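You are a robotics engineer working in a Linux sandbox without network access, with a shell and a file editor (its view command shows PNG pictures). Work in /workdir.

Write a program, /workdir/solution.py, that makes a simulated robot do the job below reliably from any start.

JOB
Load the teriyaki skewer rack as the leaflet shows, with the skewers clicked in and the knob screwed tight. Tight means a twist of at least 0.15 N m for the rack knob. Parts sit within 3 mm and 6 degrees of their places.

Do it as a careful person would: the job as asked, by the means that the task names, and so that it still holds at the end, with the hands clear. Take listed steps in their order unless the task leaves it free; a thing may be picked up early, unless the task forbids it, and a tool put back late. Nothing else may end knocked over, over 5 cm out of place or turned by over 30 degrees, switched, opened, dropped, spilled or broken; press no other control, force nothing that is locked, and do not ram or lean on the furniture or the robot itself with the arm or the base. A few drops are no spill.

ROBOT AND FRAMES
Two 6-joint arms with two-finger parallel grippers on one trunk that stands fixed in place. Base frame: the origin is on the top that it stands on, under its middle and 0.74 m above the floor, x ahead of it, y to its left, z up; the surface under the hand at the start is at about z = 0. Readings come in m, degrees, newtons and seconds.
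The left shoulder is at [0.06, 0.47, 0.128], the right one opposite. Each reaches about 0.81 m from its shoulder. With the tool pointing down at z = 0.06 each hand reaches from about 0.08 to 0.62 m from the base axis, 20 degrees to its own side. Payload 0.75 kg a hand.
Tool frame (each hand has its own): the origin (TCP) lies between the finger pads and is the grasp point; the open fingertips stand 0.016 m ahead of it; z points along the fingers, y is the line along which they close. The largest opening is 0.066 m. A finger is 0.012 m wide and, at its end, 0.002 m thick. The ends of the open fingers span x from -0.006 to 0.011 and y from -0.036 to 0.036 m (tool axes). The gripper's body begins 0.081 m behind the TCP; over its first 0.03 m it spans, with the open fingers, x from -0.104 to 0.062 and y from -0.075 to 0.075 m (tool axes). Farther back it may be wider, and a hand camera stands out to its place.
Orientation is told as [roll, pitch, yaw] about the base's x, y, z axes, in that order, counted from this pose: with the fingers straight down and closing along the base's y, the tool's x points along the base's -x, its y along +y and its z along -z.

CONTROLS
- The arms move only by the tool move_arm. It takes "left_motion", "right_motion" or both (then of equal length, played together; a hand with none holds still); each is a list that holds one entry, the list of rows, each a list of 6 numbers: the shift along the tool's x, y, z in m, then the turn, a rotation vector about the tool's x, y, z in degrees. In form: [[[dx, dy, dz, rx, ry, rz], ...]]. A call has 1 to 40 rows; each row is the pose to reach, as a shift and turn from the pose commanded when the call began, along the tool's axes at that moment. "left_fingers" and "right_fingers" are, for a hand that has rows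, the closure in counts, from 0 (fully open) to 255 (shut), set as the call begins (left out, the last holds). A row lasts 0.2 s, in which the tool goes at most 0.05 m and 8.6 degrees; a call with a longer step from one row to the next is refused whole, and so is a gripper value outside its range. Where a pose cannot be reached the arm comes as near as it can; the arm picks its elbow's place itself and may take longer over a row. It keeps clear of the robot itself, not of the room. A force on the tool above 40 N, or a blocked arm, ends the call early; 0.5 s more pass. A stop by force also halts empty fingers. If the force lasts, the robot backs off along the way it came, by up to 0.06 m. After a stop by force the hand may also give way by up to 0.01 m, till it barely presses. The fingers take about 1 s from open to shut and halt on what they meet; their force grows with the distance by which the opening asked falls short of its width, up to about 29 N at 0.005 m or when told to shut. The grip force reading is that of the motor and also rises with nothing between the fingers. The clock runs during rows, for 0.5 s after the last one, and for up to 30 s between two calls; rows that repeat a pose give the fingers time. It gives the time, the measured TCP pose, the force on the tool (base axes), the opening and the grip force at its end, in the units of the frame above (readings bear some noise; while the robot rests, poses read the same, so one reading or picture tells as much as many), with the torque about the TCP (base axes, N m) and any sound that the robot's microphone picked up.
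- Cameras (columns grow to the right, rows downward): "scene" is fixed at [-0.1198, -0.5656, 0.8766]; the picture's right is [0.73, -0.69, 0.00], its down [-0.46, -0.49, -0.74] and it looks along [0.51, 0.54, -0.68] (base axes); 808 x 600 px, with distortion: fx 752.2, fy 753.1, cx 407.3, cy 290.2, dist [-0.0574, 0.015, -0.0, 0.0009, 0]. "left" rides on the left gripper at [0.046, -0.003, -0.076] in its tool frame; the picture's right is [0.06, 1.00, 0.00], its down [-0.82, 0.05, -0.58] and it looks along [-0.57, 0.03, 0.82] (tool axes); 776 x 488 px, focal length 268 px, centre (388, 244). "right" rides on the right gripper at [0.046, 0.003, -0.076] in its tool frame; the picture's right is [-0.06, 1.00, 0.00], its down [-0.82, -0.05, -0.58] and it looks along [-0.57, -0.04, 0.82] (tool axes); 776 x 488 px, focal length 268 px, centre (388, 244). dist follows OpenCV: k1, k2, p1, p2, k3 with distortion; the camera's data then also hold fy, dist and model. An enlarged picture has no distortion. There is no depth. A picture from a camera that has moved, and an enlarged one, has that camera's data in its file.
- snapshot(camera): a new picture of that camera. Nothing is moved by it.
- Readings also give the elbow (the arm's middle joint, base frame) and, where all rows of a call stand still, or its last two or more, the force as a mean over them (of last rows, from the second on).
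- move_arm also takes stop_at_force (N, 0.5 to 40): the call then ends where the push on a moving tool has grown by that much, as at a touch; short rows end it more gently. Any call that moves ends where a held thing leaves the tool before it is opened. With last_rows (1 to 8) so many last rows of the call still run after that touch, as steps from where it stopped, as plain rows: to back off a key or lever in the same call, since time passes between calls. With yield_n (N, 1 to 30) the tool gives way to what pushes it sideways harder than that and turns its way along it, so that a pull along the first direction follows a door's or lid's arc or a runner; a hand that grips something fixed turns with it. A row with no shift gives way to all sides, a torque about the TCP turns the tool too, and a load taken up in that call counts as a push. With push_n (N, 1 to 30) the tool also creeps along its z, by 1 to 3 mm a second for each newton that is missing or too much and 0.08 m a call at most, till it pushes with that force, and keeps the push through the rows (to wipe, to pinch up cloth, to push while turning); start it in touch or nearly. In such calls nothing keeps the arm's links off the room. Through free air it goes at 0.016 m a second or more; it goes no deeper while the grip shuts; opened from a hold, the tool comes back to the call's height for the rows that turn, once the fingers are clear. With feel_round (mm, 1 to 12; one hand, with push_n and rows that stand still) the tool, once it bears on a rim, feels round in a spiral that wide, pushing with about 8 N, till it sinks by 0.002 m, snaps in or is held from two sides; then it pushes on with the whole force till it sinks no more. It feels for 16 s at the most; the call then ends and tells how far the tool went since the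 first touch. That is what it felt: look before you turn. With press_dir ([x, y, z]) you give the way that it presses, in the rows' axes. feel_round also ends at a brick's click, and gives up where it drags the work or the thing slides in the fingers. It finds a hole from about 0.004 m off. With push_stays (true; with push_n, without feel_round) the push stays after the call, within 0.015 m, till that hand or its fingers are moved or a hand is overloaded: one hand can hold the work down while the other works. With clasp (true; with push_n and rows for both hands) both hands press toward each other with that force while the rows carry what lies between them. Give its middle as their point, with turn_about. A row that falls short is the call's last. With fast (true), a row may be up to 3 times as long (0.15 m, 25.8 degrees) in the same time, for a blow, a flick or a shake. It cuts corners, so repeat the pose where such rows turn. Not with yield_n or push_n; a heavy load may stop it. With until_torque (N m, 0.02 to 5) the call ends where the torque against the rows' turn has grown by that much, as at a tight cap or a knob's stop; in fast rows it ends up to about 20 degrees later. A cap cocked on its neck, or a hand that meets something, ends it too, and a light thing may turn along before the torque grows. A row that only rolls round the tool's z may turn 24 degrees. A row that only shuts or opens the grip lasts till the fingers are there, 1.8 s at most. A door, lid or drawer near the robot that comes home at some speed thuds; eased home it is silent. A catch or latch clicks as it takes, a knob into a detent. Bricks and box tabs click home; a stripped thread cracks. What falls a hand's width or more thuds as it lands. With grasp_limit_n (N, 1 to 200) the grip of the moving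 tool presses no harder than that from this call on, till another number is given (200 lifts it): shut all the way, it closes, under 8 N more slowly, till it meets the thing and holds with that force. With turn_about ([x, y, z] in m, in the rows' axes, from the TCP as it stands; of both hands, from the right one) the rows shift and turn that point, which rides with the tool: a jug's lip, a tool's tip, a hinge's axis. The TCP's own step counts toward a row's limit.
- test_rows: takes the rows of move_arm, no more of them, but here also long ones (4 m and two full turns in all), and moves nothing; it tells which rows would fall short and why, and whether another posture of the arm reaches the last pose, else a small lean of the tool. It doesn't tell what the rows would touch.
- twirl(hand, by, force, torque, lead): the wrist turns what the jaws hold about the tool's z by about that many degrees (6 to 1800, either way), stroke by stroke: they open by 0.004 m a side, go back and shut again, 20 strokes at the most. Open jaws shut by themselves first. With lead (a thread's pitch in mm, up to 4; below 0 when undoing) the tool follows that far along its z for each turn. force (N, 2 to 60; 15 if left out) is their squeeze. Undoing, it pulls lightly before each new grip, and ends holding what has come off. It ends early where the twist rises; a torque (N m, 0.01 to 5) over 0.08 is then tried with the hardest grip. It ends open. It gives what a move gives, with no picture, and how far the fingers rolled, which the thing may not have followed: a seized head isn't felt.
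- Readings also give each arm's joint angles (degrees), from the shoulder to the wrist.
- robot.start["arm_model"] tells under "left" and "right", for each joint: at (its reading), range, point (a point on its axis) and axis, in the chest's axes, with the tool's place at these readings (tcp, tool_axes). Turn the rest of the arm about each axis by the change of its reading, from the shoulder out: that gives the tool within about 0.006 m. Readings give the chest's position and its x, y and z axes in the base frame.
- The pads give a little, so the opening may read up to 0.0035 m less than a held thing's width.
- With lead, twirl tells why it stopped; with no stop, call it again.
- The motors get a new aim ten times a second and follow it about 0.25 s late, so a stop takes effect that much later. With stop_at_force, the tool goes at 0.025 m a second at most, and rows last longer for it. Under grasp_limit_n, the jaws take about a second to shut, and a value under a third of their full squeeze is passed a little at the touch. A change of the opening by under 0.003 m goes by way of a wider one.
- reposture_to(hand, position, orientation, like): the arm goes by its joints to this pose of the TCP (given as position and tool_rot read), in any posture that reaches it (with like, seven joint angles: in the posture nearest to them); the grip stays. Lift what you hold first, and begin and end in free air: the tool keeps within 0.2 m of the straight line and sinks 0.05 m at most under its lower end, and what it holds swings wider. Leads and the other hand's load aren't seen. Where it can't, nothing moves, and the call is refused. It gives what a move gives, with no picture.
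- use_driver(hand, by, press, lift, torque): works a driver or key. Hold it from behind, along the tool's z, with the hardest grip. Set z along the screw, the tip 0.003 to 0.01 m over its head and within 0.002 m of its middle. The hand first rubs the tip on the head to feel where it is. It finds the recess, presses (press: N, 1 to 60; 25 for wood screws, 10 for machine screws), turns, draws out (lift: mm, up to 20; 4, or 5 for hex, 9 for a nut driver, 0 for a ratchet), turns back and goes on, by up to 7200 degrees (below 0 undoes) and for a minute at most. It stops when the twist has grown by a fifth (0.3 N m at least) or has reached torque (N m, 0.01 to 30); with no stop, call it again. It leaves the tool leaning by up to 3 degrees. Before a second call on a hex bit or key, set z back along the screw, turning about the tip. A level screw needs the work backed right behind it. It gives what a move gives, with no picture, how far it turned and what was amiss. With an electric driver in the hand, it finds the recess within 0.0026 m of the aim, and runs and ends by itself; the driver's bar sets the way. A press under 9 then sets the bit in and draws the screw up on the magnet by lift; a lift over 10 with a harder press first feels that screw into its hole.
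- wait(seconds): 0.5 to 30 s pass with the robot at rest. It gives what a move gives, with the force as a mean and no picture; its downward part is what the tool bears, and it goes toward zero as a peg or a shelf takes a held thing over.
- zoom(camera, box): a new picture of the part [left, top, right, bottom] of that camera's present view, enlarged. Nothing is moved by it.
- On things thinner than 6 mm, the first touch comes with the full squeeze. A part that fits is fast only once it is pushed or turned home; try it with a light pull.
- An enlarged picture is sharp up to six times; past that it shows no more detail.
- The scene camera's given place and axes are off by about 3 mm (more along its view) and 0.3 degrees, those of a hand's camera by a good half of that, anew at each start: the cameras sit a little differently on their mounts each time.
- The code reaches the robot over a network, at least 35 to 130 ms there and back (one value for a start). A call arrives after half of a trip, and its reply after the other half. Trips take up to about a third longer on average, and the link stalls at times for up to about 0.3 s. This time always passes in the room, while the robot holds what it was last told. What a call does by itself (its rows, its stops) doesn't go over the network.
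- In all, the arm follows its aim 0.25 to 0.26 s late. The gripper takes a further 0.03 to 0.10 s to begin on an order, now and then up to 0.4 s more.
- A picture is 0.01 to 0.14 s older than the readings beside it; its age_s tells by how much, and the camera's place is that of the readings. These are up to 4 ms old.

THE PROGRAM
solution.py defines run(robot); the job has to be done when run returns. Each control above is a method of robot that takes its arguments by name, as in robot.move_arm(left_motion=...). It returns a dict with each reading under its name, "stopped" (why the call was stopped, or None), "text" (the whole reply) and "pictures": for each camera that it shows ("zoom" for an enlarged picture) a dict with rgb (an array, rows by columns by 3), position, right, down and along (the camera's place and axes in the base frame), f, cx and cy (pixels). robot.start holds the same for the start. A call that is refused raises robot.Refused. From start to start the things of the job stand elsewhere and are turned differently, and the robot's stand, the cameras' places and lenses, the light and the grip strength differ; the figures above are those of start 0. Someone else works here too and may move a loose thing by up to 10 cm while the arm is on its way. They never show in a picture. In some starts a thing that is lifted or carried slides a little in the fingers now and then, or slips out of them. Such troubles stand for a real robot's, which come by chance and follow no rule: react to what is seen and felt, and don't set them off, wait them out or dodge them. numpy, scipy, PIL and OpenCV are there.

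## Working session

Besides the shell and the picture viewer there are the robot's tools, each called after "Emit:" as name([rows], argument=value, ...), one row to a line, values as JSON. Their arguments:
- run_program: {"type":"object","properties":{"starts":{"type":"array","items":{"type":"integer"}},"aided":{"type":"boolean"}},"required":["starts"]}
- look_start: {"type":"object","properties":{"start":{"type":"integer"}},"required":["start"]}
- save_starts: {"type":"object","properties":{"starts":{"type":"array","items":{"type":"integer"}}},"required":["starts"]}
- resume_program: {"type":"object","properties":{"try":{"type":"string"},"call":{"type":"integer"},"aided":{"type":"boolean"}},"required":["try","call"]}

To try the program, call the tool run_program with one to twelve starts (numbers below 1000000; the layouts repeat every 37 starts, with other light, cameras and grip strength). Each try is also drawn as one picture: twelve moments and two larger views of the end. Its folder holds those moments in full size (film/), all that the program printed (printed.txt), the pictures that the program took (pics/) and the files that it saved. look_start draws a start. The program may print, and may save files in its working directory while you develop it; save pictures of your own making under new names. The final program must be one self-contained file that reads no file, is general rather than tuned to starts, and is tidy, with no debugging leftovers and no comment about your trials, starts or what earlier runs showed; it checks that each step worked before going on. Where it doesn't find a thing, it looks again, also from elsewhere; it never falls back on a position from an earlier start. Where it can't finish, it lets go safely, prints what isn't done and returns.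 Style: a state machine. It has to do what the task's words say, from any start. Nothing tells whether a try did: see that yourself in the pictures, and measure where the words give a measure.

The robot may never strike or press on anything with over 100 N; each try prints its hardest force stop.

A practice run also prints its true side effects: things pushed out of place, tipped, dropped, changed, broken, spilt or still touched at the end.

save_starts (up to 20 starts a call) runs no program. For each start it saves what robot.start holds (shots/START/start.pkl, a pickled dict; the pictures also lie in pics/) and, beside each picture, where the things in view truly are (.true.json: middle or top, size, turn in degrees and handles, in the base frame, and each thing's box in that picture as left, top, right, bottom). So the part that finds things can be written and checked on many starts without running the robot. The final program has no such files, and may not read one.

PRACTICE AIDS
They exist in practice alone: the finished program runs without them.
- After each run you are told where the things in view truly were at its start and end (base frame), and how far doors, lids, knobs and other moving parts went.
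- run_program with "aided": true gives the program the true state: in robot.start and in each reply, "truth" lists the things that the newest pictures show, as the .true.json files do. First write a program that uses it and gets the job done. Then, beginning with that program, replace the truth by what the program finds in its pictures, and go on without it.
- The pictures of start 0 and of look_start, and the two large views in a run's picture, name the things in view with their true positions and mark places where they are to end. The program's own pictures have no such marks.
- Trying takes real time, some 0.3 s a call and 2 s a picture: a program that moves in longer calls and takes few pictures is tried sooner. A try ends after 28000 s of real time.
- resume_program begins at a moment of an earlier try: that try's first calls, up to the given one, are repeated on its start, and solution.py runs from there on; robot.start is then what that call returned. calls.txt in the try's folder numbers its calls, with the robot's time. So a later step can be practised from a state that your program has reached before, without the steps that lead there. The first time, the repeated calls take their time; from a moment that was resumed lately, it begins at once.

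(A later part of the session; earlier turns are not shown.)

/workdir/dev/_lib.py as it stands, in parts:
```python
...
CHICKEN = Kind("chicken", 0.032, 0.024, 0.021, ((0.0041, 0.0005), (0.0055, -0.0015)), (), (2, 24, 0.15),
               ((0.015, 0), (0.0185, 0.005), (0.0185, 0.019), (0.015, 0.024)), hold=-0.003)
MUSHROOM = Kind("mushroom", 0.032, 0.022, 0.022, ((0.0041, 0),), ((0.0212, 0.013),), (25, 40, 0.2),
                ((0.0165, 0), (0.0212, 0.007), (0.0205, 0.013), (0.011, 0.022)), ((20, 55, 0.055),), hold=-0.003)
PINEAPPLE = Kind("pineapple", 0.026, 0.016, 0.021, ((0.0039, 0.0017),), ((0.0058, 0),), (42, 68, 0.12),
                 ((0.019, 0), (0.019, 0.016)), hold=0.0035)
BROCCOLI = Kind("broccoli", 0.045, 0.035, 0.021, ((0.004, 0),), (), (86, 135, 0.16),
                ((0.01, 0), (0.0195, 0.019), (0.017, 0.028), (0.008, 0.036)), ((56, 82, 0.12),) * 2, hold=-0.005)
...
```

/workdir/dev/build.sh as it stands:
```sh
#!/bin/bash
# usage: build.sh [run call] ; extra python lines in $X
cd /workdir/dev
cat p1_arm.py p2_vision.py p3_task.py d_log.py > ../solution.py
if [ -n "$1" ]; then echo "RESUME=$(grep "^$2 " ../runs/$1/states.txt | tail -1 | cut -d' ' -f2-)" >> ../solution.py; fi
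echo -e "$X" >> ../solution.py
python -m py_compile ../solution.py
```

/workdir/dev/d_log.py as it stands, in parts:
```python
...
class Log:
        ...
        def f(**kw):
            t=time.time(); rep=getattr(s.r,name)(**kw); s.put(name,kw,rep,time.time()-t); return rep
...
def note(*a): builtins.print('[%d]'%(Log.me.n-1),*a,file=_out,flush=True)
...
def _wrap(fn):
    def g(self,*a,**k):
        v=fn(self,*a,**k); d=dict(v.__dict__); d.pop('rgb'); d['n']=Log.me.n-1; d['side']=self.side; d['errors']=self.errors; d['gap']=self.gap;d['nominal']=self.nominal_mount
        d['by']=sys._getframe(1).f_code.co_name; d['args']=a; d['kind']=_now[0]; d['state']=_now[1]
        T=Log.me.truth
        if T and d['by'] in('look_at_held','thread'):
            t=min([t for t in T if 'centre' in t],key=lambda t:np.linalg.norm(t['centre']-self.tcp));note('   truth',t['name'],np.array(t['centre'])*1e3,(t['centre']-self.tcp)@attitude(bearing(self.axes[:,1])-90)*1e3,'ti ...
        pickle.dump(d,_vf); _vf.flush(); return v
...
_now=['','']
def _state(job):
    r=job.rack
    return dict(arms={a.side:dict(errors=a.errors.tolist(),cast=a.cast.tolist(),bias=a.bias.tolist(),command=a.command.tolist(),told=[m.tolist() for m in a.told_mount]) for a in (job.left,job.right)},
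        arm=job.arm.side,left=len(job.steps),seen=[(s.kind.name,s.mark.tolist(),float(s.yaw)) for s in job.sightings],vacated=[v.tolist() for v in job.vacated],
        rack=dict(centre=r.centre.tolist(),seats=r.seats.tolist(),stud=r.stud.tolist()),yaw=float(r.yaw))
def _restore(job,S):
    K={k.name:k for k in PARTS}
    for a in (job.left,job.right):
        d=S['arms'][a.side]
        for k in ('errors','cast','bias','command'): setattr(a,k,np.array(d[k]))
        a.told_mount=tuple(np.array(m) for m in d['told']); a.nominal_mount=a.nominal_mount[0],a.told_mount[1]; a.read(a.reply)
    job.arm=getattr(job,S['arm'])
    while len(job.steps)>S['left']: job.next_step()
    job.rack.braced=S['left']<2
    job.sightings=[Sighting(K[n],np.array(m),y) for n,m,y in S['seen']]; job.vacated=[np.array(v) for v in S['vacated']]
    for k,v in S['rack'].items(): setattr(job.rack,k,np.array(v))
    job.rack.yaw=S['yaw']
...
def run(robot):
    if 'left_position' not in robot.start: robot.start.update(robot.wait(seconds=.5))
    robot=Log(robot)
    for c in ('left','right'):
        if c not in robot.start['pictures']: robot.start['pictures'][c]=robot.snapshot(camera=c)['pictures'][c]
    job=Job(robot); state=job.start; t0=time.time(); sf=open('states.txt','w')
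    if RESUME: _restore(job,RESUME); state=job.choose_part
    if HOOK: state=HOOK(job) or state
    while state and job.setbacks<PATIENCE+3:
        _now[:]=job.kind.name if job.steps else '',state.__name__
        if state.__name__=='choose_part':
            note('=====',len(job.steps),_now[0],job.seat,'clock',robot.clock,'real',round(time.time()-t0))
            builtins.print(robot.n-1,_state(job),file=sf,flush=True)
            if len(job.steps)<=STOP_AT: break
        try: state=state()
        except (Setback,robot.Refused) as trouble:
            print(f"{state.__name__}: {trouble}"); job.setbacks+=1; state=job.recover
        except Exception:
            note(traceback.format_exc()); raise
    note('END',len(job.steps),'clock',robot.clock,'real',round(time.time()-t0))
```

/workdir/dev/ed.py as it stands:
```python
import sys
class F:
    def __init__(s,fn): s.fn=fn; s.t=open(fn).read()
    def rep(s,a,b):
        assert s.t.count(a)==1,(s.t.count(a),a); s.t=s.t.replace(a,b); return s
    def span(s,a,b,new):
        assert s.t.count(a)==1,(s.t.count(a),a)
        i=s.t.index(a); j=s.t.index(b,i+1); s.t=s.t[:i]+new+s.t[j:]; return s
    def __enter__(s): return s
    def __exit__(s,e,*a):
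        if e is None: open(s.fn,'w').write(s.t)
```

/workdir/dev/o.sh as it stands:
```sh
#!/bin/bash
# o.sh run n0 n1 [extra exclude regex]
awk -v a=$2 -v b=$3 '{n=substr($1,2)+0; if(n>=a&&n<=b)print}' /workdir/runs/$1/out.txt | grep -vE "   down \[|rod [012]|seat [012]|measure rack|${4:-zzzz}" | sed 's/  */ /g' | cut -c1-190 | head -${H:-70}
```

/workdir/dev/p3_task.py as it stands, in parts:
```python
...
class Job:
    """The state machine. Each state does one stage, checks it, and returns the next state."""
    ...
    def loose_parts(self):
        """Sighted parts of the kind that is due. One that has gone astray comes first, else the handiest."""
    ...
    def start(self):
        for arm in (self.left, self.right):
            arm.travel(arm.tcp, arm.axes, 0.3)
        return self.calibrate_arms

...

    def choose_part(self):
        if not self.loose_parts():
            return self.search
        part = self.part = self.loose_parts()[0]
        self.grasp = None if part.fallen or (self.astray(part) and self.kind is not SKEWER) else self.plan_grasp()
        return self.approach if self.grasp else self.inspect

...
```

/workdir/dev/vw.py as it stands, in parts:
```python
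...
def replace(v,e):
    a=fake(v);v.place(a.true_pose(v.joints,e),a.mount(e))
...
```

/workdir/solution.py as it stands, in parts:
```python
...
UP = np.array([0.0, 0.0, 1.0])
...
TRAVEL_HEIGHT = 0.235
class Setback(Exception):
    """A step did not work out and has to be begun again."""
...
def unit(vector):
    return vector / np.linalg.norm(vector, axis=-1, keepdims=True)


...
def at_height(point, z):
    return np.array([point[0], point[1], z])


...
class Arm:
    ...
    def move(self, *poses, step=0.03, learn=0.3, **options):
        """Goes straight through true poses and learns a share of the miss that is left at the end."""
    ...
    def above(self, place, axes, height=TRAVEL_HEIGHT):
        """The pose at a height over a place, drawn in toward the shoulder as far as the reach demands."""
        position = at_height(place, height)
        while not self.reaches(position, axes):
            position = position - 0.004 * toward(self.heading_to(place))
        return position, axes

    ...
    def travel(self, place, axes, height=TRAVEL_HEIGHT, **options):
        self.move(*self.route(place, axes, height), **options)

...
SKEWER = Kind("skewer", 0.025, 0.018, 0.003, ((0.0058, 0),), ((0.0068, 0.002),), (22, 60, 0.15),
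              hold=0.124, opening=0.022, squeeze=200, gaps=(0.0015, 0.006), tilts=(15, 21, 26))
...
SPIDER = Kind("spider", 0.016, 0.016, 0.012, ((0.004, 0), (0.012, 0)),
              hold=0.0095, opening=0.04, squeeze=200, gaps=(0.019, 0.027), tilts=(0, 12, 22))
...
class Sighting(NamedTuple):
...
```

```bash
cd /workdir/dev && cat > e.py <<'E'
from ed import F
with F('d_log.py') as f:
    f.rep("seen=[(s.kind.name,s.mark.tolist(),float(s.yaw)) for s in job.sightings],vacated=[v.tolist() for v in job.vacated],",
          "**{k:[(s.kind.name,s.mark.tolist(),float(s.yaw),bool(s.fallen)) for s in getattr(job,k)] for k in('sightings','laid_out')},")
    f.rep("    job.sightings=[Sighting(K[n],np.array(m),y) for n,m,y in S['seen']]; job.vacated=[np.array(v) for v in S['vacated']]\n",
          "    for k in('sightings','laid_out'): setattr(job,k,[Sighting(K[n],np.array(m),y,f) for n,m,y,f in S[k]])\n")
    f.rep("            note('=====',len(job.steps),_now[0],job.seat,'clock',robot.clock,'real',round(time.time()-t0))\n",
          "            note('=====',len(job.steps),_now[0],job.seat,'setbacks',job.setbacks,'clock',robot.clock,'real',round(time.time()-t0))\n")
    f.rep("        if T and d['by'] in('look_at_held','thread'):",
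          "        if T and d['by']=='inspect' and a:\n            t=min([t for t in T if 'centre' in t],key=lambda t:np.linalg.norm(t['centre']-a[0]));note('   truth',t['name'],np.array(t['centre'])*1e3,'tilt',t.get('tilt'))\n        if T and d['by'] in('look_at_held','thread'):")
    f.rep("        try: state=state()\n","        if state.__name__ in('search','inspect','put_down','recover','sight_rack'): note('--',state.__name__)\n        try: state=state()\n")
with F('p3_task.py') as f:
    f.rep("""    def choose_part(self):
        if not self.loose_parts():""","""    def choose_part(self):
        if self.setbacks >= PATIENCE:
            return self.finish
        if not self.loose_parts():""")
E
python e.py
cat > e14.py <<'E'
P_DROP=dict(skewer=.3,chicken=.25,mushroom=.33,pineapple=.33,broccoli=.4,spider=.6,knob=.6)
_carry=Job.carry; _done=set(); _rng=[]
def carry(self,place,axes):
    if not _rng: _rng.append(np.random.default_rng(int(abs(Log.me.start['left_position'][0])*1e4+abs(Log.me.start['pictures']['left']['f'])*1e3)))
    rng=_rng[0]; key=len(self.steps); arm=self.arm
    if key not in _done and _now[1] not in('put_down','recover'):
        _done.add(key)
        if rng.random()<P_DROP[self.kind.name]:
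            u=rng.uniform(-.4,1.05)
            if self.kind is SKEWER: u=min(u,.7)
            if u<0: arm.move(arm.above(arm.tcp,arm.axes,TRAVEL_HEIGHT+u*2*(TRAVEL_HEIGHT-arm.tcp[2])),step=.02); end=arm.tcp+.03*UP
            else:
                d=at_height(place-arm.tcp,0); end=arm.above(arm.tcp+min(u,1)*d,axes if u>.5 else arm.axes)[0]; arm.travel(end-.02*unit(d),axes if u>.5 else arm.axes,step=.02)
            arm.move((end,arm.axes),step=.016,gap=min(arm.gap+.016,.066))
            note('DROP',self.kind.name,round(u,2),arm.tcp*1e3)
            raise Setback('INJECTED: the held thing left the tool')
    _carry(self,place,axes)
Job.carry=carry
_finish=Job.finish
def finish(self):
    if self.steps and len(self.steps)>STOP_AT:
        note('!! GIVE UP',self.kind.name,self.seat)
        kind,seat=self.steps.pop(0); self.setbacks=0
        if kind is SKEWER: self.steps=[s for s in self.steps if s[1]!=seat]
        if self.steps and kind is not SPIDER: return self.choose_part
    return _finish(self)
finish.__name__='finish'; Job.finish=finish
PATIENCE=7
E
X="$(cat e14.py)" ./build.sh && python -m pyflakes ../solution.py 2>&1 | head
```

```text
python3.13: No module named pyflakes
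```

```bash
cd /workdir/dev && cat > e15.py <<'E'
P_DROP=dict(skewer=.6,chicken=1,mushroom=1,pineapple=1,broccoli=1,spider=1,knob=1)
def HOOK(job):
    first=[(SKEWER,1),(CHICKEN,1),(MUSHROOM,1),(PINEAPPLE,1),(BROCCOLI,1)]
    rest=list(job.steps)
    for s in first: rest.remove(s)
    job.steps=first+rest
STOP_AT=15; PATIENCE=5
E
cat > e.py <<'E'
from ed import F
with F('d_log.py') as f:
    f.rep("            note(traceback.format_exc()); raise","            note('!! EXC',traceback.format_exc().replace('\\n',' | ')[-600:]); job.setbacks+=3; state=job.recover")
E
python e.py; X="$(cat e14.py e15.py)" ./build.sh
```

```text
(no output)
```

Emit:
run_program(starts=[37,38,39,40,41,42,43,44,45,46,47,48], aided=true)

```text
start 37: the program ran to its end; ended at 1171 s after 799 calls; force stops 0; side effects: none; picture: runs/031_start37/film.png
truly, at the start (base frame, m): skewer rack middle [0.361, 0.145, 0.094], turned -90.0 degrees; chicken chunk middle [0.22, 0.445, 0.02], turned 107.0 degrees; chicken chunk middle [0.241, 0.376, 0.02], turned 154.0 degrees; chicken chunk middle [0.262, 0.307, 0.02], turned -159.0 degrees; mushroom cap middle [0.25, -0.027, 0.021], turned 118.0 degrees; mushroom cap middle [0.247, -0.099, 0.021], turned 165.0 degrees; mushroom cap middle [0.243, -0.171, 0.021], turned -148.0 degrees; chicken chunk middle [0.289, 0.466, 0.02], turned 169.0 degrees; chicken chunk middle [0.31, 0.397, 0.02], turned -144.0 degrees; chicken chunk middle [0.331, 0.328, 0.02], turned -97.0 degrees; pineapple chunk middle [0.32, -0.031, 0.018], turned -180.0 degrees; pineapple chunk middle [0.317, -0.104, 0.018], turned -133.0 degrees; pineapple chunk middle [0.315, -0.176, 0.018], turned -86.0 degrees; broccoli crown middle [0.394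, -0.034, 0.029], turned -149.0 degrees; broccoli crown middle [0.39, -0.106, 0.029], turned -102.0 degrees; broccoli crown middle [0.387, -0.178, 0.029], turned -55.0 degrees
truly, at the end (base frame, m): skewer rack middle [0.361, 0.145, 0.094], turned -90.0 degrees; chicken chunk middle [0.218, 0.447, 0.02], turned 115.0 degrees; chicken chunk middle [0.303, 0.145, 0.042], turned 81.0 degrees; chicken chunk middle [0.263, 0.307, 0.02], turned -159.0 degrees; mushroom cap middle [0.302, 0.146, 0.065], turned 114.0 degrees; mushroom cap middle [0.247, -0.099, 0.021], turned 165.0 degrees; mushroom cap middle [0.243, -0.171, 0.021], turned -148.0 degrees; chicken chunk middle [0.289, 0.466, 0.02], turned 169.0 degrees; chicken chunk middle [0.31, 0.397, 0.02], turned -144.0 degrees; chicken chunk middle [0.331, 0.328, 0.02], turned -97.0 degrees; pineapple chunk middle [0.3, 0.145, 0.084], turned -168.0 degrees; pineapple chunk middle [0.318, -0.104, 0.018], turned -133.0 degrees; pineapple chunk middle [0.316, -0.176, 0.018], turned -86.0 degrees; broccoli crown middle [0.217, 0.109, 0.016], turned -164.0 degrees; broccoli crown middle [0.303, 0.147, 0.111], turned -125.0 degrees; broccoli crown middle [0.387, -0.178, 0.029], turned -55.0 degrees
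seat_skewer: INJECTED: the held thing left the tool
thread: INJECTED: the held thing left the tool
thread: INJECTED: the held thing left the tool
thread: INJECTED: the held thing left the tool
thread: INJECTED: the held thing left the tool
inspect: there is no room to take the broccoli

start 38: the program ran to its end; ended at 1135 s after 1054 calls; force stops 0; side effects: none; picture: runs/031_start38/film.png
truly, at the start (base frame, m): skewer rack middle [0.379, 0.095, 0.094], turned -91.0 degrees; chicken chunk middle [0.181, 0.41, 0.02], turned 81.0 degrees; chicken chunk middle [0.169, 0.339, 0.02], turned 128.0 degrees; chicken chunk middle [0.158, 0.268, 0.02], turned 175.0 degrees; mushroom cap middle [0.226, -0.081, 0.021], turned 122.0 degrees; mushroom cap middle [0.228, -0.153, 0.021], turned 169.0 degrees; mushroom cap middle [0.229, -0.225, 0.021], turned -144.0 degrees; chicken chunk middle [0.252, 0.398, 0.02], turned 143.0 degrees; chicken chunk middle [0.24, 0.327, 0.02], turned -170.0 degrees; chicken chunk middle [0.229, 0.256, 0.02], turned -123.0 degrees; pineapple chunk middle [0.297, -0.08, 0.018], turned -176.0 degrees; pineapple chunk middle [0.299, -0.153, 0.018], turned -129.0 degrees; pineapple chunk middle [0.301, -0.226, 0.018], turned -82.0 degrees; broccoli crown middle [0.37, -0.078, 0.029], turned -145.0 degrees; broccoli crown middle [0.371, -0.15, 0.029], turned -98.0 degrees; broccoli crown middle [0.373, -0.222, 0.029], turned -51.0 degrees
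truly, at the end (base frame, m): 
thread: INJECTED: the held thing left the tool
approach: the chicken is not where it was
thread: INJECTED: the held thing left the tool
inspect: there is no room to take the mushroom
inspect: the mushroom cannot be measured
thread: INJECTED: the held thing left the tool
put_down: the arm fell short
recover: the arm fell short
thread: INJECTED: the held thing left the tool

start 39: the program ran to its end; ended at 1176 s after 791 calls; force stops 0; side effects: none; picture: runs/031_start39/film.png
truly, at the start (base frame, m): skewer rack middle [0.36, 0.144, 0.094], turned -92.0 degrees; chicken chunk middle [0.249, 0.475, 0.02], turned 92.0 degrees; chicken chunk middle [0.252, 0.403, 0.02], turned 139.0 degrees; chicken chunk middle [0.255, 0.331, 0.02], turned -174.0 degrees; mushroom cap middle [0.239, -0.02, 0.021], turned 119.0 degrees; mushroom cap middle [0.236, -0.092, 0.021], turned 166.0 degrees; mushroom cap middle [0.233, -0.163, 0.021], turned -147.0 degrees; chicken chunk middle [0.321, 0.478, 0.02], turned 154.0 degrees; chicken chunk middle [0.324, 0.406, 0.02], turned -159.0 degrees; chicken chunk middle [0.327, 0.334, 0.02], turned -112.0 degrees; pineapple chunk middle [0.309, -0.023, 0.018], turned -179.0 degrees; pineapple chunk middle [0.307, -0.096, 0.018], turned -132.0 degrees; pineapple chunk middle [0.305, -0.168, 0.018], turned -85.0 degrees; broccoli crown middle [0.383, -0.025, 0.029], turned -148.0 degrees; broccoli crown middle [0.38, -0.097, 0.029], turned -101.0 degrees; broccoli crown middle [0.377, -0.169, 0.029], turned -54.0 degrees
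truly, at the end (base frame, m): skewer rack middle [0.36, 0.144, 0.094], turned -92.0 degrees; chicken chunk middle [0.302, 0.145, 0.042], turned 41.0 degrees; chicken chunk middle [0.252, 0.403, 0.02], turned 139.0 degrees; chicken chunk middle [0.255, 0.331, 0.02], turned -174.0 degrees; mushroom cap middle [0.302, 0.145, 0.065], turned -1.0 degrees; mushroom cap middle [0.236, -0.092, 0.021], turned 166.0 degrees; mushroom cap middle [0.233, -0.164, 0.021], turned -147.0 degrees; chicken chunk middle [0.321, 0.478, 0.02], turned 154.0 degrees; chicken chunk middle [0.324, 0.406, 0.02], turned -159.0 degrees; chicken chunk middle [0.327, 0.334, 0.02], turned -112.0 degrees; pineapple chunk middle [0.305, 0.102, 0.018], turned -177.0 degrees; pineapple chunk middle [0.302, 0.143, 0.084], turned -90.0 degrees; pineapple chunk middle [0.305, -0.168, 0.018], turned -85.0 degrees; broccoli crown middle [0.3, 0.145, 0.111], turned -31.0 degrees; broccoli crown middle [0.38, -0.097, 0.029], turned -101.0 degrees; broccoli crown middle [0.377, -0.169, 0.029], turned -54.0 degrees
seat_skewer: INJECTED: the held thing left the tool
thread: INJECTED: the held thing left the tool
thread: INJECTED: the held thing left the tool
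inspect: there is no room to take the mushroom
thread: INJECTED: the held thing left the tool
inspect: there is no room to take the pineapple
inspect: there is no room to take the pineapple
thread: INJECTED: the held thing left the tool
put_down: the arm fell short

start 40: the program ran to its end; ended at 1217 s after 885 calls; force stops 0; side effects: none; picture: runs/031_start40/film.png
truly, at the start (base frame, m): skewer rack middle [0.391, 0.146, 0.094], turned -88.0 degrees; chicken chunk middle [0.198, 0.447, 0.02], turned 109.0 degrees; chicken chunk middle [0.221, 0.378, 0.02], turned 156.0 degrees; chicken chunk middle [0.244, 0.31, 0.02], turned -157.0 degrees; mushroom cap middle [0.274, -0.012, 0.021], turned 116.0 degrees; mushroom cap middle [0.268, -0.084, 0.021], turned 163.0 degrees; mushroom cap middle [0.261, -0.155, 0.021], turned -150.0 degrees; chicken chunk middle [0.266, 0.47, 0.02], turned 171.0 degrees; chicken chunk middle [0.289, 0.401, 0.02], turned -142.0 degrees; chicken chunk middle [0.312, 0.333, 0.02], turned -95.0 degrees; pineapple chunk middle [0.344, -0.018, 0.018], turned 178.0 degrees; pineapple chunk middle [0.338, -0.091, 0.018], turned -135.0 degrees; pineapple chunk middle [0.333, -0.163, 0.018], turned -88.0 degrees; broccoli crown middle [0.418, -0.024, 0.029], turned -151.0 degrees; broccoli crown middle [0.411, -0.096, 0.029], turned -104.0 degrees; broccoli crown middle [0.404, -0.168, 0.029], turned -57.0 degrees
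truly, at the end (base frame, m): skewer rack middle [0.391, 0.146, 0.094], turned -88.0 degrees; chicken chunk middle [0.266, 0.231, 0.012], turned 19.0 degrees; chicken chunk middle [0.333, 0.144, 0.042], turned 114.0 degrees; chicken chunk middle [0.244, 0.31, 0.02], turned -157.0 degrees; mushroom cap middle [0.333, 0.145, 0.065], turned -173.0 degrees; mushroom cap middle [0.268, -0.083, 0.021], turned 163.0 degrees; mushroom cap middle [0.261, -0.155, 0.021], turned -150.0 degrees; chicken chunk middle [0.266, 0.47, 0.02], turned 171.0 degrees; chicken chunk middle [0.289, 0.401, 0.02], turned -142.0 degrees; chicken chunk middle [0.313, 0.333, 0.02], turned -95.0 degrees; pineapple chunk middle [0.333, 0.107, 0.018], turned -167.0 degrees; pineapple chunk middle [0.33, 0.143, 0.084], turned -147.0 degrees; pineapple chunk middle [0.333, -0.163, 0.018], turned -88.0 degrees; broccoli crown middle [0.396, 0.118, 0.028], turned 134.0 degrees; broccoli crown middle [0.333, 0.144, 0.111], turned -73.0 degrees; broccoli crown middle [0.404, -0.168, 0.029], turned -57.0 degrees
seat_skewer: INJECTED: the held thing left the tool
inspect: the skewer cannot be measured
inspect: the skewer cannot be measured
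thread: INJECTED: the held thing left the tool
thread: INJECTED: the held thing left the tool
inspect: there is no room to take the mushroom
thread: INJECTED: the held thing left the tool
inspect: there is no room to take the pineapple
inspect: there is no room to take the pineapple
thread: INJECTED: the held thing left the tool
inspect: there is no room to take the broccoli
inspect: there is no room to take the broccoli

start 41: the program ran to its end; ended at 1506 s after 1104 calls; force stops 0; side effects: none; picture: runs/031_start41/film.png
truly, at the start (base frame, m): skewer rack middle [0.361, 0.145, 0.094], turned -90.0 degrees; chicken chunk middle [0.198, 0.468, 0.02], turned 93.0 degrees; chicken chunk middle [0.201, 0.396, 0.02], turned 140.0 degrees; chicken chunk middle [0.205, 0.324, 0.02], turned -173.0 degrees; mushroom cap middle [0.313, -0.016, 0.021], turned 117.0 degrees; mushroom cap middle [0.307, -0.087, 0.021], turned 164.0 degrees; mushroom cap middle [0.302, -0.159, 0.021], turned -149.0 degrees; chicken chunk middle [0.269, 0.472, 0.02], turned 155.0 degrees; chicken chunk middle [0.273, 0.4, 0.02], turned -158.0 degrees; chicken chunk middle [0.277, 0.328, 0.02], turned -111.0 degrees; pineapple chunk middle [0.383, -0.021, 0.018], turned 179.0 degrees; pineapple chunk middle [0.378, -0.094, 0.018], turned -134.0 degrees; pineapple chunk middle [0.374, -0.167, 0.018], turned -87.0 degrees; broccoli crown middle [0.457, -0.026, 0.029], turned -150.0 degrees; broccoli crown middle [0.451, -0.098, 0.029], turned -103.0 degrees; broccoli crown middle [0.445, -0.17, 0.029], turned -56.0 degrees
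truly, at the end (base frame, m): skewer rack middle [0.361, 0.145, 0.094], turned -90.0 degrees; chicken chunk middle [0.177, 0.258, 0.012], turned 34.0 degrees; chicken chunk middle [0.257, 0.229, 0.012], turned -132.0 degrees; chicken chunk middle [0.304, 0.146, 0.042], turned -138.0 degrees; mushroom cap middle [0.304, 0.146, 0.065], turned 170.0 degrees; mushroom cap middle [0.307, -0.087, 0.021], turned 164.0 degrees; mushroom cap middle [0.302, -0.159, 0.021], turned -149.0 degrees; chicken chunk middle [0.27, 0.472, 0.02], turned 155.0 degrees; chicken chunk middle [0.273, 0.4, 0.02], turned -158.0 degrees; chicken chunk middle [0.277, 0.328, 0.02], turned -111.0 degrees; pineapple chunk middle [0.228, 0.082, 0.008], turned -144.0 degrees; pineapple chunk middle [0.378, -0.094, 0.018], turned -134.0 degrees; pineapple chunk middle [0.374, -0.166, 0.018], turned -87.0 degrees; broccoli crown middle [0.355, 0.095, 0.03], turned -139.0 degrees; broccoli crown middle [0.302, 0.146, 0.095], turned -63.0 degrees; broccoli crown middle [0.445, -0.17, 0.029], turned -56.0 degrees
seat_skewer: INJECTED: the held thing left the tool
inspect: the skewer cannot be measured
thread: INJECTED: the held thing left the tool
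thread: INJECTED: the held thing left the tool
thread: INJECTED: the held thing left the tool
thread: INJECTED: the held thing left the tool
inspect: there is no room to take the broccoli
inspect: there is no room to take the broccoli

start 42: the program ran to its end; ended at 995 s after 749 calls; force stops 0; side effects: none; picture: runs/031_start42/film.png
truly, at the start (base frame, m): skewer rack middle [0.371, 0.135, 0.094], turned -93.0 degrees; chicken chunk middle [0.223, 0.486, 0.02], turned 90.0 degrees; chicken chunk middle [0.223, 0.414, 0.02], turned 137.0 degrees; chicken chunk middle [0.224, 0.342, 0.02], turned -176.0 degrees; mushroom cap middle [0.275, -0.035, 0.021], turned 123.0 degrees; mushroom cap middle [0.277, -0.107, 0.021], turned 170.0 degrees; mushroom cap middle [0.28, -0.179, 0.021], turned -143.0 degrees; chicken chunk middle [0.295, 0.486, 0.02], turned 152.0 degrees; chicken chunk middle [0.295, 0.414, 0.02], turned -161.0 degrees; chicken chunk middle [0.296, 0.342, 0.02], turned -114.0 degrees; pineapple chunk middle [0.345, -0.033, 0.018], turned -175.0 degrees; pineapple chunk middle [0.348, -0.106, 0.018], turned -128.0 degrees; pineapple chunk middle [0.352, -0.178, 0.018], turned -81.0 degrees; broccoli crown middle [0.419, -0.03, 0.029], turned -144.0 degrees; broccoli crown middle [0.421, -0.102, 0.029], turned -97.0 degrees; broccoli crown middle [0.423, -0.174, 0.029], turned -50.0 degrees
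truly, at the end (base frame, m): 
thread: INJECTED: the held thing left the tool
pick: the arm fell short
pick: the arm fell short
thread: INJECTED: the held thing left the tool
inspect: there is no room to take the mushroom
inspect: there is no room to take the mushroom
thread: INJECTED: the held thing left the tool
thread: INJECTED: the held thing left the tool
inspect: there is no room to take the broccoli
inspect: there is no room to take the broccoli

start 43: the program ran to its end; ended at 1287 s after 829 calls; force stops 0; side effects: none; picture: runs/031_start43/film.png
truly, at the start (base frame, m): skewer rack middle [0.368, 0.14, 0.094], turned -88.0 degrees; chicken chunk middle [0.233, 0.503, 0.02], turned 89.0 degrees; chicken chunk middle [0.232, 0.431, 0.02], turned 136.0 degrees; chicken chunk middle [0.231, 0.359, 0.02], turned -177.0 degrees; mushroom cap middle [0.257, -0.023, 0.021], turned 118.0 degrees; mushroom cap middle [0.253, -0.095, 0.021], turned 165.0 degrees; mushroom cap middle [0.249, -0.167, 0.021], turned -148.0 degrees; chicken chunk middle [0.305, 0.502, 0.02], turned 151.0 degrees; chicken chunk middle [0.304, 0.43, 0.02], turned -162.0 degrees; chicken chunk middle [0.303, 0.358, 0.02], turned -115.0 degrees; pineapple chunk middle [0.327, -0.028, 0.018], turned 180.0 degrees; pineapple chunk middle [0.324, -0.101, 0.018], turned -133.0 degrees; pineapple chunk middle [0.321, -0.173, 0.018], turned -86.0 degrees; broccoli crown middle [0.401, -0.032, 0.029], turned -149.0 degrees; broccoli crown middle [0.397, -0.104, 0.029], turned -102.0 degrees; broccoli crown middle [0.392, -0.176, 0.029], turned -55.0 degrees
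truly, at the end (base frame, m): skewer rack middle [0.368, 0.14, 0.094], turned -88.0 degrees; chicken chunk middle [0.233, 0.498, 0.02], turned 86.0 degrees; chicken chunk middle [0.266, 0.282, 0.012], turned 162.0 degrees; chicken chunk middle [0.312, 0.138, 0.042], turned 117.0 degrees; mushroom cap middle [0.31, 0.139, 0.065], turned 142.0 degrees; mushroom cap middle [0.253, -0.095, 0.021], turned 164.0 degrees; mushroom cap middle [0.249, -0.167, 0.021], turned -149.0 degrees; chicken chunk middle [0.304, 0.43, 0.02], turned -162.0 degrees; chicken chunk middle [0.303, 0.358, 0.02], turned -115.0 degrees; pineapple chunk middle [0.315, 0.096, 0.018], turned -171.0 degrees; pineapple chunk middle [0.312, 0.136, 0.084], turned -96.0 degrees; pineapple chunk middle [0.321, -0.173, 0.018], turned -87.0 degrees; broccoli crown middle [0.207, 0.093, 0.017], turned 116.0 degrees; broccoli crown middle [0.397, -0.104, 0.029], turned -103.0 degrees; broccoli crown middle [0.392, -0.176, 0.029], turned -56.0 degrees; skewer brace middle [0.414, 0.452, 0.007], turned -30.0 degrees
seat_skewer: INJECTED: the held thing left the tool
inspect: the skewer cannot be measured
thread: INJECTED: the held thing left the tool
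thread: INJECTED: the held thing left the tool
thread: INJECTED: the held thing left the tool
inspect: there is no room to take the pineapple
inspect: there is no room to take the pineapple
thread: INJECTED: the held thing left the tool
pick: the hand has met something

start 44: the program ran to its end; ended at 944 s after 787 calls; force stops 0; side effects: none; picture: runs/031_start44/film.png
truly, at the start (base frame, m): skewer rack middle [0.361, 0.145, 0.094], turned -90.0 degrees; chicken chunk middle [0.186, 0.451, 0.02], turned 92.0 degrees; chicken chunk middle [0.189, 0.379, 0.02], turned 139.0 degrees; chicken chunk middle [0.191, 0.307, 0.02], turned -174.0 degrees; mushroom cap middle [0.233, -0.007, 0.021], turned 119.0 degrees; mushroom cap middle [0.231, -0.079, 0.021], turned 166.0 degrees; mushroom cap middle [0.228, -0.151, 0.021], turned -147.0 degrees; chicken chunk middle [0.258, 0.454, 0.02], turned 154.0 degrees; chicken chunk middle [0.261, 0.382, 0.02], turned -159.0 degrees; chicken chunk middle [0.263, 0.31, 0.02], turned -112.0 degrees; pineapple chunk middle [0.304, -0.01, 0.018], turned -179.0 degrees; pineapple chunk middle [0.302, -0.083, 0.018], turned -132.0 degrees; pineapple chunk middle [0.3, -0.155, 0.018], turned -85.0 degrees; broccoli crown middle [0.378, -0.012, 0.029], turned -148.0 degrees; broccoli crown middle [0.375, -0.084, 0.029], turned -101.0 degrees; broccoli crown middle [0.372, -0.156, 0.029], turned -54.0 degrees
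truly, at the end (base frame, m): skewer rack middle [0.361, 0.145, 0.094], turned -90.0 degrees; chicken chunk middle [0.186, 0.451, 0.02], turned 92.0 degrees; chicken chunk middle [0.303, 0.144, 0.042], turned -13.0 degrees; chicken chunk middle [0.191, 0.307, 0.02], turned -174.0 degrees; mushroom cap middle [0.301, 0.145, 0.065], turned -163.0 degrees; mushroom cap middle [0.237, -0.066, 0.021], turned 157.0 degrees; mushroom cap middle [0.228, -0.151, 0.021], turned -147.0 degrees; chicken chunk middle [0.258, 0.454, 0.02], turned 154.0 degrees; chicken chunk middle [0.261, 0.382, 0.02], turned -159.0 degrees; chicken chunk middle [0.263, 0.31, 0.02], turned -112.0 degrees; pineapple chunk middle [0.291, 0.034, 0.015], turned 132.0 degrees; pineapple chunk middle [0.302, 0.143, 0.084], turned -143.0 degrees; pineapple chunk middle [0.3, -0.155, 0.018], turned -85.0 degrees; broccoli crown middle [0.301, 0.145, 0.111], turned -79.0 degrees; broccoli crown middle [0.375, -0.084, 0.029], turned -101.0 degrees; broccoli crown middle [0.372, -0.156, 0.029], turned -54.0 degrees
inspect: the arm fell short
sight_rack: the arm fell short
thread: INJECTED: the held thing left the tool
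inspect: the arm fell short
thread: INJECTED: the held thing left the tool
inspect: the fingers have missed the mushroom
thread: INJECTED: the held thing left the tool
inspect: the pineapple cannot be measured
inspect: the pineapple cannot be measured
thread: INJECTED: the held thing left the tool

start 45: the program ran to its end; ended at 1113 s after 774 calls; force stops 0; side effects: none; picture: runs/031_start45/film.png
truly, at the start (base frame, m): skewer rack middle [0.389, 0.14, 0.094], turned -94.0 degrees; chicken chunk middle [0.226, 0.492, 0.02], turned 83.0 degrees; chicken chunk middle [0.217, 0.421, 0.02], turned 130.0 degrees; chicken chunk middle [0.208, 0.349, 0.02], turned 177.0 degrees; mushroom cap middle [0.225, -0.036, 0.021], turned 122.0 degrees; mushroom cap middle [0.227, -0.108, 0.021], turned 169.0 degrees; mushroom cap middle [0.228, -0.18, 0.021], turned -144.0 degrees; chicken chunk middle [0.297, 0.483, 0.02], turned 145.0 degrees; chicken chunk middle [0.288, 0.412, 0.02], turned -168.0 degrees; chicken chunk middle [0.28, 0.34, 0.02], turned -121.0 degrees; pineapple chunk middle [0.296, -0.035, 0.018], turned -176.0 degrees; pineapple chunk middle [0.297, -0.108, 0.018], turned -129.0 degrees; pineapple chunk middle [0.3, -0.181, 0.018], turned -82.0 degrees; broccoli crown middle [0.37, -0.033, 0.029], turned -145.0 degrees; broccoli crown middle [0.37, -0.105, 0.029], turned -98.0 degrees; broccoli crown middle [0.371, -0.178, 0.029], turned -51.0 degrees
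truly, at the end (base frame, m): skewer rack middle [0.389, 0.14, 0.094], turned -94.0 degrees; chicken chunk middle [0.332, 0.144, 0.042], turned 172.0 degrees; chicken chunk middle [0.298, 0.212, 0.012], turned -119.0 degrees; chicken chunk middle [0.208, 0.349, 0.02], turned 177.0 degrees; mushroom cap middle [0.331, 0.144, 0.065], turned 92.0 degrees; mushroom cap middle [0.227, -0.108, 0.021], turned 169.0 degrees; mushroom cap middle [0.228, -0.18, 0.021], turned -144.0 degrees; chicken chunk middle [0.297, 0.483, 0.02], turned 145.0 degrees; chicken chunk middle [0.288, 0.412, 0.02], turned -168.0 degrees; chicken chunk middle [0.28, 0.34, 0.02], turned -121.0 degrees; pineapple chunk middle [0.33, 0.143, 0.084], turned -163.0 degrees; pineapple chunk middle [0.298, -0.108, 0.018], turned -129.0 degrees; pineapple chunk middle [0.3, -0.18, 0.018], turned -82.0 degrees; broccoli crown middle [0.384, 0.068, 0.027], turned -78.0 degrees; broccoli crown middle [0.331, 0.144, 0.111], turned -67.0 degrees; broccoli crown middle [0.371, -0.178, 0.029], turned -51.0 degrees
seat_skewer: INJECTED: the held thing left the tool
thread: INJECTED: the held thing left the tool
inspect: the chicken cannot be measured
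inspect: the chicken cannot be measured
thread: INJECTED: the held thing left the tool
inspect: there is no room to take the mushroom
thread: INJECTED: the held thing left the tool
thread: INJECTED: the held thing left the tool
inspect: there is no room to take the broccoli
inspect: there is no room to take the broccoli

start 46: the program ran to its end; ended at 390 s after 293 calls; force stops 0; side effects: none; picture: runs/031_start46/film.png
truly, at the start (base frame, m): skewer rack middle [0.376, 0.135, 0.094], turned -90.0 degrees; chicken chunk middle [0.214, 0.447, 0.02], turned 106.0 degrees; chicken chunk middle [0.233, 0.378, 0.02], turned 153.0 degrees; chicken chunk middle [0.253, 0.308, 0.02], turned -160.0 degrees; mushroom cap middle [0.21, -0.024, 0.021], turned 119.0 degrees; mushroom cap middle [0.208, -0.096, 0.021], turned 166.0 degrees; mushroom cap middle [0.206, -0.168, 0.021], turned -147.0 degrees; chicken chunk middle [0.283, 0.466, 0.02], turned 168.0 degrees; chicken chunk middle [0.303, 0.397, 0.02], turned -145.0 degrees; chicken chunk middle [0.322, 0.328, 0.02], turned -98.0 degrees; pineapple chunk middle [0.28, -0.026, 0.018], turned -179.0 degrees; pineapple chunk middle [0.279, -0.099, 0.018], turned -132.0 degrees; pineapple chunk middle [0.278, -0.172, 0.018], turned -85.0 degrees; broccoli crown middle [0.354, -0.027, 0.029], turned -148.0 degrees; broccoli crown middle [0.351, -0.099, 0.029], turned -101.0 degrees; broccoli crown middle [0.349, -0.172, 0.029], turned -54.0 degrees
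truly, at the end (base frame, m): skewer rack middle [0.295, 0.16, 0.094], turned -92.0 degrees; chicken chunk middle [0.129, 0.363, 0.012], turned 139.0 degrees; chicken chunk middle [0.233, 0.378, 0.02], turned 153.0 degrees; chicken chunk middle [0.253, 0.308, 0.02], turned -160.0 degrees; mushroom cap middle [0.21, -0.024, 0.021], turned 119.0 degrees; mushroom cap middle [0.208, -0.096, 0.021], turned 166.0 degrees; mushroom cap middle [0.206, -0.168, 0.021], turned -147.0 degrees; chicken chunk middle [0.283, 0.466, 0.02], turned 168.0 degrees; chicken chunk middle [0.303, 0.397, 0.02], turned -145.0 degrees; chicken chunk middle [0.322, 0.328, 0.02], turned -98.0 degrees; pineapple chunk middle [0.28, -0.026, 0.018], turned -179.0 degrees; pineapple chunk middle [0.279, -0.099, 0.018], turned -132.0 degrees; pineapple chunk middle [0.278, -0.172, 0.018], turned -85.0 degrees; broccoli crown middle [0.354, -0.027, 0.029], turned -148.0 degrees; broccoli crown middle [0.351, -0.099, 0.029], turned -101.0 degrees; broccoli crown middle [0.349, -0.172, 0.029], turned -54.0 degrees
thread: INJECTED: the held thing left the tool
inspect: the arm fell short
sight_rack: the arm fell short
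sight_rack: the arm fell short
sight_rack: the arm fell short
inspect: the arm fell short
sight_rack: the arm fell short
sight_rack: the arm fell short
recover: the arm fell short
sight_rack: the arm fell short
inspect: the arm fell short
sight_rack: the arm fell short
sight_rack: the arm fell short
recover: the arm fell short
sight_rack: the arm fell short
inspect: the arm fell short
sight_rack: the arm fell short
sight_rack: the arm fell short
recover: the arm fell short
recover: the arm fell short

start 47: the program ran to its end; ended at 894 s after 690 calls; force stops 0; side effects: none; picture: runs/031_start47/film.png
truly, at the start (base frame, m): skewer rack middle [0.361, 0.145, 0.094], turned -90.0 degrees; chicken chunk middle [0.232, 0.452, 0.02], turned 95.0 degrees; chicken chunk middle [0.238, 0.38, 0.02], turned 142.0 degrees; chicken chunk middle [0.244, 0.309, 0.02], turned -171.0 degrees; mushroom cap middle [0.264, -0.022, 0.021], turned 125.0 degrees; mushroom cap middle [0.269, -0.094, 0.021], turned 172.0 degrees; mushroom cap middle [0.274, -0.165, 0.021], turned -141.0 degrees; chicken chunk middle [0.304, 0.458, 0.02], turned 157.0 degrees; chicken chunk middle [0.31, 0.386, 0.02], turned -156.0 degrees; chicken chunk middle [0.316, 0.315, 0.02], turned -109.0 degrees; pineapple chunk middle [0.334, -0.017, 0.018], turned -173.0 degrees; pineapple chunk middle [0.34, -0.09, 0.018], turned -126.0 degrees; pineapple chunk middle [0.346, -0.162, 0.018], turned -79.0 degrees; broccoli crown middle [0.408, -0.011, 0.029], turned -142.0 degrees; broccoli crown middle [0.413, -0.083, 0.029], turned -95.0 degrees; skewer brace middle [0.48, 0.454, 0.007], turned -20.0 degrees
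truly, at the end (base frame, m): skewer rack middle [0.361, 0.145, 0.094], turned -90.0 degrees; chicken chunk middle [0.302, 0.145, 0.042], turned -54.0 degrees; chicken chunk middle [0.238, 0.38, 0.02], turned 142.0 degrees; chicken chunk middle [0.244, 0.309, 0.02], turned -171.0 degrees; mushroom cap middle [0.339, 0.079, 0.021], turned -57.0 degrees; mushroom cap middle [0.303, 0.144, 0.065], turned -148.0 degrees; mushroom cap middle [0.274, -0.166, 0.021], turned -141.0 degrees; chicken chunk middle [0.304, 0.458, 0.02], turned 157.0 degrees; chicken chunk middle [0.31, 0.386, 0.02], turned -156.0 degrees; chicken chunk middle [0.316, 0.315, 0.02], turned -109.0 degrees; pineapple chunk middle [0.302, 0.143, 0.084], turned -167.0 degrees; pineapple chunk middle [0.34, -0.09, 0.018], turned -126.0 degrees; pineapple chunk middle [0.346, -0.162, 0.018], turned -79.0 degrees; broccoli crown middle [0.433, 0.135, 0.028], turned -35.0 degrees; broccoli crown middle [0.302, 0.145, 0.111], turned -67.0 degrees; broccoli crown middle [0.417, -0.155, 0.029], turned -48.0 degrees
seat_skewer: INJECTED: the held thing left the tool
thread: INJECTED: the held thing left the tool
thread: INJECTED: the held thing left the tool
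inspect: there is no room to take the mushroom
inspect: there is no room to take the mushroom
thread: INJECTED: the held thing left the tool
thread: INJECTED: the held thing left the tool
inspect: there is no room to take the broccoli
inspect: there is no room to take the broccoli

start 48: the program ran to its end; ended at 1206 s after 840 calls; force stops 0; side effects: none; picture: runs/031_start48/film.png
truly, at the start (base frame, m): skewer rack middle [0.361, 0.145, 0.094], turned -90.0 degrees; chicken chunk middle [0.224, 0.477, 0.02], turned 72.0 degrees; chicken chunk middle [0.201, 0.408, 0.02], turned 119.0 degrees; chicken chunk middle [0.179, 0.34, 0.02], turned 166.0 degrees; mushroom cap middle [0.267, -0.025, 0.021], turned 126.0 degrees; mushroom cap middle [0.273, -0.096, 0.021], turned 173.0 degrees; mushroom cap middle [0.279, -0.168, 0.021], turned -140.0 degrees; chicken chunk middle [0.292, 0.454, 0.02], turned 134.0 degrees; chicken chunk middle [0.27, 0.386, 0.02], turned -179.0 degrees; chicken chunk middle [0.247, 0.317, 0.02], turned -132.0 degrees; pineapple chunk middle [0.337, -0.019, 0.018], turned -172.0 degrees; pineapple chunk middle [0.344, -0.092, 0.018], turned -125.0 degrees; pineapple chunk middle [0.351, -0.164, 0.018], turned -78.0 degrees; broccoli crown middle [0.411, -0.012, 0.029], turned -141.0 degrees; broccoli crown middle [0.416, -0.084, 0.029], turned -94.0 degrees; broccoli crown middle [0.422, -0.156, 0.029], turned -47.0 degrees
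truly, at the end (base frame, m): skewer rack middle [0.361, 0.145, 0.094], turned -90.0 degrees; chicken chunk middle [0.304, 0.145, 0.042], turned 165.0 degrees; chicken chunk middle [0.203, 0.407, 0.02], turned 120.0 degrees; chicken chunk middle [0.179, 0.34, 0.02], turned 166.0 degrees; mushroom cap middle [0.203, 0.162, 0.011], turned -158.0 degrees; mushroom cap middle [0.273, -0.096, 0.021], turned 173.0 degrees; mushroom cap middle [0.279, -0.168, 0.021], turned -140.0 degrees; chicken chunk middle [0.292, 0.454, 0.02], turned 134.0 degrees; chicken chunk middle [0.27, 0.386, 0.02], turned -179.0 degrees; chicken chunk middle [0.247, 0.317, 0.02], turned -132.0 degrees; pineapple chunk middle [0.305, 0.101, 0.018], turned 177.0 degrees; pineapple chunk middle [0.304, 0.142, 0.062], turned -89.0 degrees; pineapple chunk middle [0.351, -0.164, 0.018], turned -78.0 degrees; broccoli crown middle [0.342, 0.093, 0.03], turned -147.0 degrees; broccoli crown middle [0.304, 0.146, 0.089], turned -89.0 degrees; broccoli crown middle [0.422, -0.156, 0.029], turned -47.0 degrees
seat_skewer: INJECTED: the held thing left the tool
thread: INJECTED: the held thing left the tool
inspect: the chicken cannot be measured
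inspect: the chicken cannot be measured
thread: INJECTED: the held thing left the tool
put_down: the arm fell short
thread: INJECTED: the held thing left the tool
inspect: the pineapple cannot be measured
inspect: there is no room to take the pineapple
thread: INJECTED: the held thing left the tool
inspect: there is no room to take the broccoli
inspect: there is no room to take the broccoli
```

```bash
cd /workdir/dev; H=90 ./o.sh 031_start46 60 300 "lags|held \[|probe" | cut -c1-260
```

```text
[60] seen sk(409,283) sk(409,366) sk(409,325)
[61] >> move_arm None ["left joints allow a turn about the tool's z of: [170.0, -170.0]"]
[62] seen sp(447,476) sk(409,367)
[63] >> move_arm None ["left joints allow a turn about the tool's z of: [170.0, -170.0]"]
[64] seen ch(300,397) ch(319,328) ch(282,466) ch(232,378) sp(444,476) sk(408,367)
[65] >> move_arm None ["left joints allow a turn about the tool's z of: [170.0, -170.0]"]
[66] seen ch(231,378) ch(280,465) ch(212,446) ch(300,397) ch(249,309)
[67] >> move_arm None ["left joints allow a turn about the tool's z of: [170.0, -170.0]"]
[68] seen ch(251,307) ch(319,326) ch(301,395) ch(232,376)
[68] -- sight_rack
[69] >> move_arm None ["left joints allow a turn about the tool's z of: [170.0, -170.0]"]
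[71] >> move_arm None ["left joints allow a turn about the tool's z of: [190.0, -160.0]"]
[73] >> move_arm None ["left joints allow a turn about the tool's z of: [150.0, -190.0]"]
[74] rack [292.86 159.49 28.12] -2.14 3.52
[74] ===== 20 skewer 1 setbacks 0 clock 137.7 real 320
[76] grasp left [409. 282.63 25. ] 15 25
[77] >> move_arm None ["left joints allow a turn about the tool's z of: [160.0, -180.0]"]
[78] seen sk(409,325) sk(409,283)
[79] >> move_arm None ["left joints allow a turn about the tool's z of: [210.0, -140.0]"]
[80] >> move_arm None ["left joints allow a turn about the tool's z of: [210.0, -130.0]"]
[82] >> move_arm None ["left joints allow a turn about the tool's z of: [190.0, -150.0]"]
[83] measure skewer [408.92 282.41 21.6 ] [0.41 0.49] 0.22
[83] measure skewer [408.94 282.39 21.31] [0.38 0.48] 0.22
[84] >> move_arm None ["left joints allow a turn about the tool's z of: [200.0, -140.0]"]
[85] >> move_arm None ["left joints allow a turn about the tool's z of: [200.0, -140.0]"]
[86] >> move_arm None ["left joints allow a turn about the tool's z of: [200.0, -140.0]"]
[87] >> move_arm None ["left joints allow a turn about the tool's z of: [200.0, -140.0]"]
[88] >> move_arm None ["left joints allow a turn about the tool's z of: [200.0, -140.0]"]
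[89] >> move_arm None ["left joints allow a turn about the tool's z of: [200.0, -140.0]"]
[90] >> move_arm None ["left joints allow a turn about the tool's z of: [200.0, -140.0]"]
[91] >> move_arm None ["left joints allow a turn about the tool's z of: [200.0, -140.0]"]
[91] at grasp [-0.78 0.07 -1.3 ] [-3.7 1.3 -1.1]
[92] >> move_arm None ["left joints allow a turn about the tool's z of: [200.0, -140.0]"]
[94] truth chicken chunk [322. 328. 20.] [ 88.68 39.56 125.65] tilt 0 yaw 176
[95] >> move_arm None ["left joints allow a turn about the tool's z of: [200.0, -140.0]"]
[97] >> move_arm None ["left joints allow a turn about the tool's z of: [160.0, -180.0]"]
[98] >> move_arm None ["left joints allow a turn about the tool's z of: [170.0, -170.0]"]
[99] truth skewer rack [295. 160. 94.] [-30.05 48.59 142.45] tilt 0 yaw -122
[99] socket [-0.05 -0.08 0. ] 0.36
[100] >> move_arm None ["left joints allow a turn about the tool's z of: [170.0, -170.0]"]
[101] >> move_arm None ["left joints allow a turn about the tool's z of: [170.0, -170.0]"]
[102] >> move_arm None ["left joints allow a turn about the tool's z of: [170.0, -170.0]"]
[103] >> move_arm None ["left joints allow a turn about the tool's z of: [170.0, -170.0]"]
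[104] >> move_arm None ["left joints allow a turn about the tool's z of: [170.0, -170.0]"]
[105] >> move_arm None ["left joints allow a turn about the tool's z of: [170.0, -170.0]"]
[106] >> move_arm None ["left joints allow a turn about the tool's z of: [170.0, -170.0]"]
[107] >> move_arm None ["left joints allow a turn about the tool's z of: [170.0, -170.0]"]
[108] >> move_arm None ["left joints allow a turn about the tool's z of: [170.0, -170.0]"]
[109] >> move_arm None ["left joints allow a turn about the tool's z of: [170.0, -170.0]"]
[110] >> move_arm None ["left joints allow a turn about the tool's z of: [170.0, -170.0]"]
[111] >> move_arm None ["left joints allow a turn about the tool's z of: [170.0, -170.0]"]
[112] >> move_arm None ["left joints allow a turn about the tool's z of: [170.0, -170.0]"]
[113] >> move_arm None ["left joints allow a turn about the tool's z of: [170.0, -170.0]"]
[114] >> move_arm None ["left joints allow a turn about the tool's z of: [170.0, -170.0]"]
[115] >> move_arm None ["left joints allow a turn about the tool's z of: [170.0, -170.0]"]
[116] >> move_arm None ["left joints allow a turn about the tool's z of: [170.0, -170.0]"]
[117] >> move_arm None ["left joints allow a turn about the tool's z of: [170.0, -170.0]"]
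[118] >> move_arm None ["left joints allow a turn about the tool's z of: [170.0, -170.0]", 'heard: snap']
[118] in socket [-0.28 -0.97 1.37] [-0.3 0. 7.4]
[119] >> move_arm None ["left joints allow a turn about the tool's z of: [170.0, -170.0]"]
[121] >> move_arm None ["left joints allow a turn about the tool's z of: [170.0, -170.0]"]
[122] >> move_arm None ["left joints allow a turn about the tool's z of: [170.0, -170.0]"]
[123] >> move_arm None ["left joints allow a turn about the tool's z of: [190.0, -150.0]"]
[125] >> move_arm None ["left joints allow a turn about the tool's z of: [150.0, -190.0]"]
[126] ===== 19 chicken 1 setbacks 0 clock 196.8 real 416
[140] grasp left [211.92 446.18 32. ] 15 -145
[141] >> move_arm None ["left joints allow a turn about the tool's z of: [170.0, -170.0]"]
[142] seen ch(211,447)
[143] >> move_arm None ["left joints allow a turn about the tool's z of: [10.0, -330.0]"]
[144] >> move_arm None ["left joints allow a turn about the tool's z of: [0.0, -340.0]"]
[146] >> move_arm None ["left joints allow a turn about the tool's z of: [20.0, -330.0]"]
[147] fit [213.03 447.62 20.19] tilt 1 -34 0.84
[147] measure chicken [212.24 446.35 28.63] [0.65 0.54] 0.1
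[147] measure chicken [212.35 446.37 28.7 ] [0.64 0.56] 0.05
[148] >> move_arm None ["left joints allow a turn about the tool's z of: [10.0, -330.0]"]
[149] >> move_arm None ["left joints allow a turn about the tool's z of: [10.0, -30.0]"]
[150] >> move_arm None ["left joints allow a turn about the tool's z of: [10.0, -30.0]"]
[151] >> move_arm None ["left joints allow a turn about the tool's z of: [10.0, -30.0]"]
[152] >> move_arm None ["left joints allow a turn about the tool's z of: [10.0, -80.0]"]
[152] at grasp [-0.32 -0.18 -0.95] [-0.9 0.9 1.8]
[153] >> move_arm None ["left joints allow a turn about the tool's z of: [10.0, -330.0]"]
[156] truth chicken chunk [215. 446. 20.] [-0.64 0.35 4.74] tilt 0 yaw 171
[157] >> move_arm None ["left joints allow a turn about the tool's z of: [10.0, -330.0]"]
[159] >> move_arm None ["left joints allow a turn about the tool's z of: [150.0, -200.0]"]
[160] >> move_arm None ["left joints allow a turn about the tool's z of: [150.0, -190.0]", 'heard: thud']
[160] DROP chicken 0.51 [226.14 301.7 235.65]
[160] !! thread: INJECTED: the held thing left the tool
[160] -- recover
[161] >> move_arm None ["left joints allow a turn about the tool's z of: [150.0, -190.0]"]
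[165] >> move_arm None ["left joints allow a turn about the tool's z of: [150.0, -190.0]"]
```

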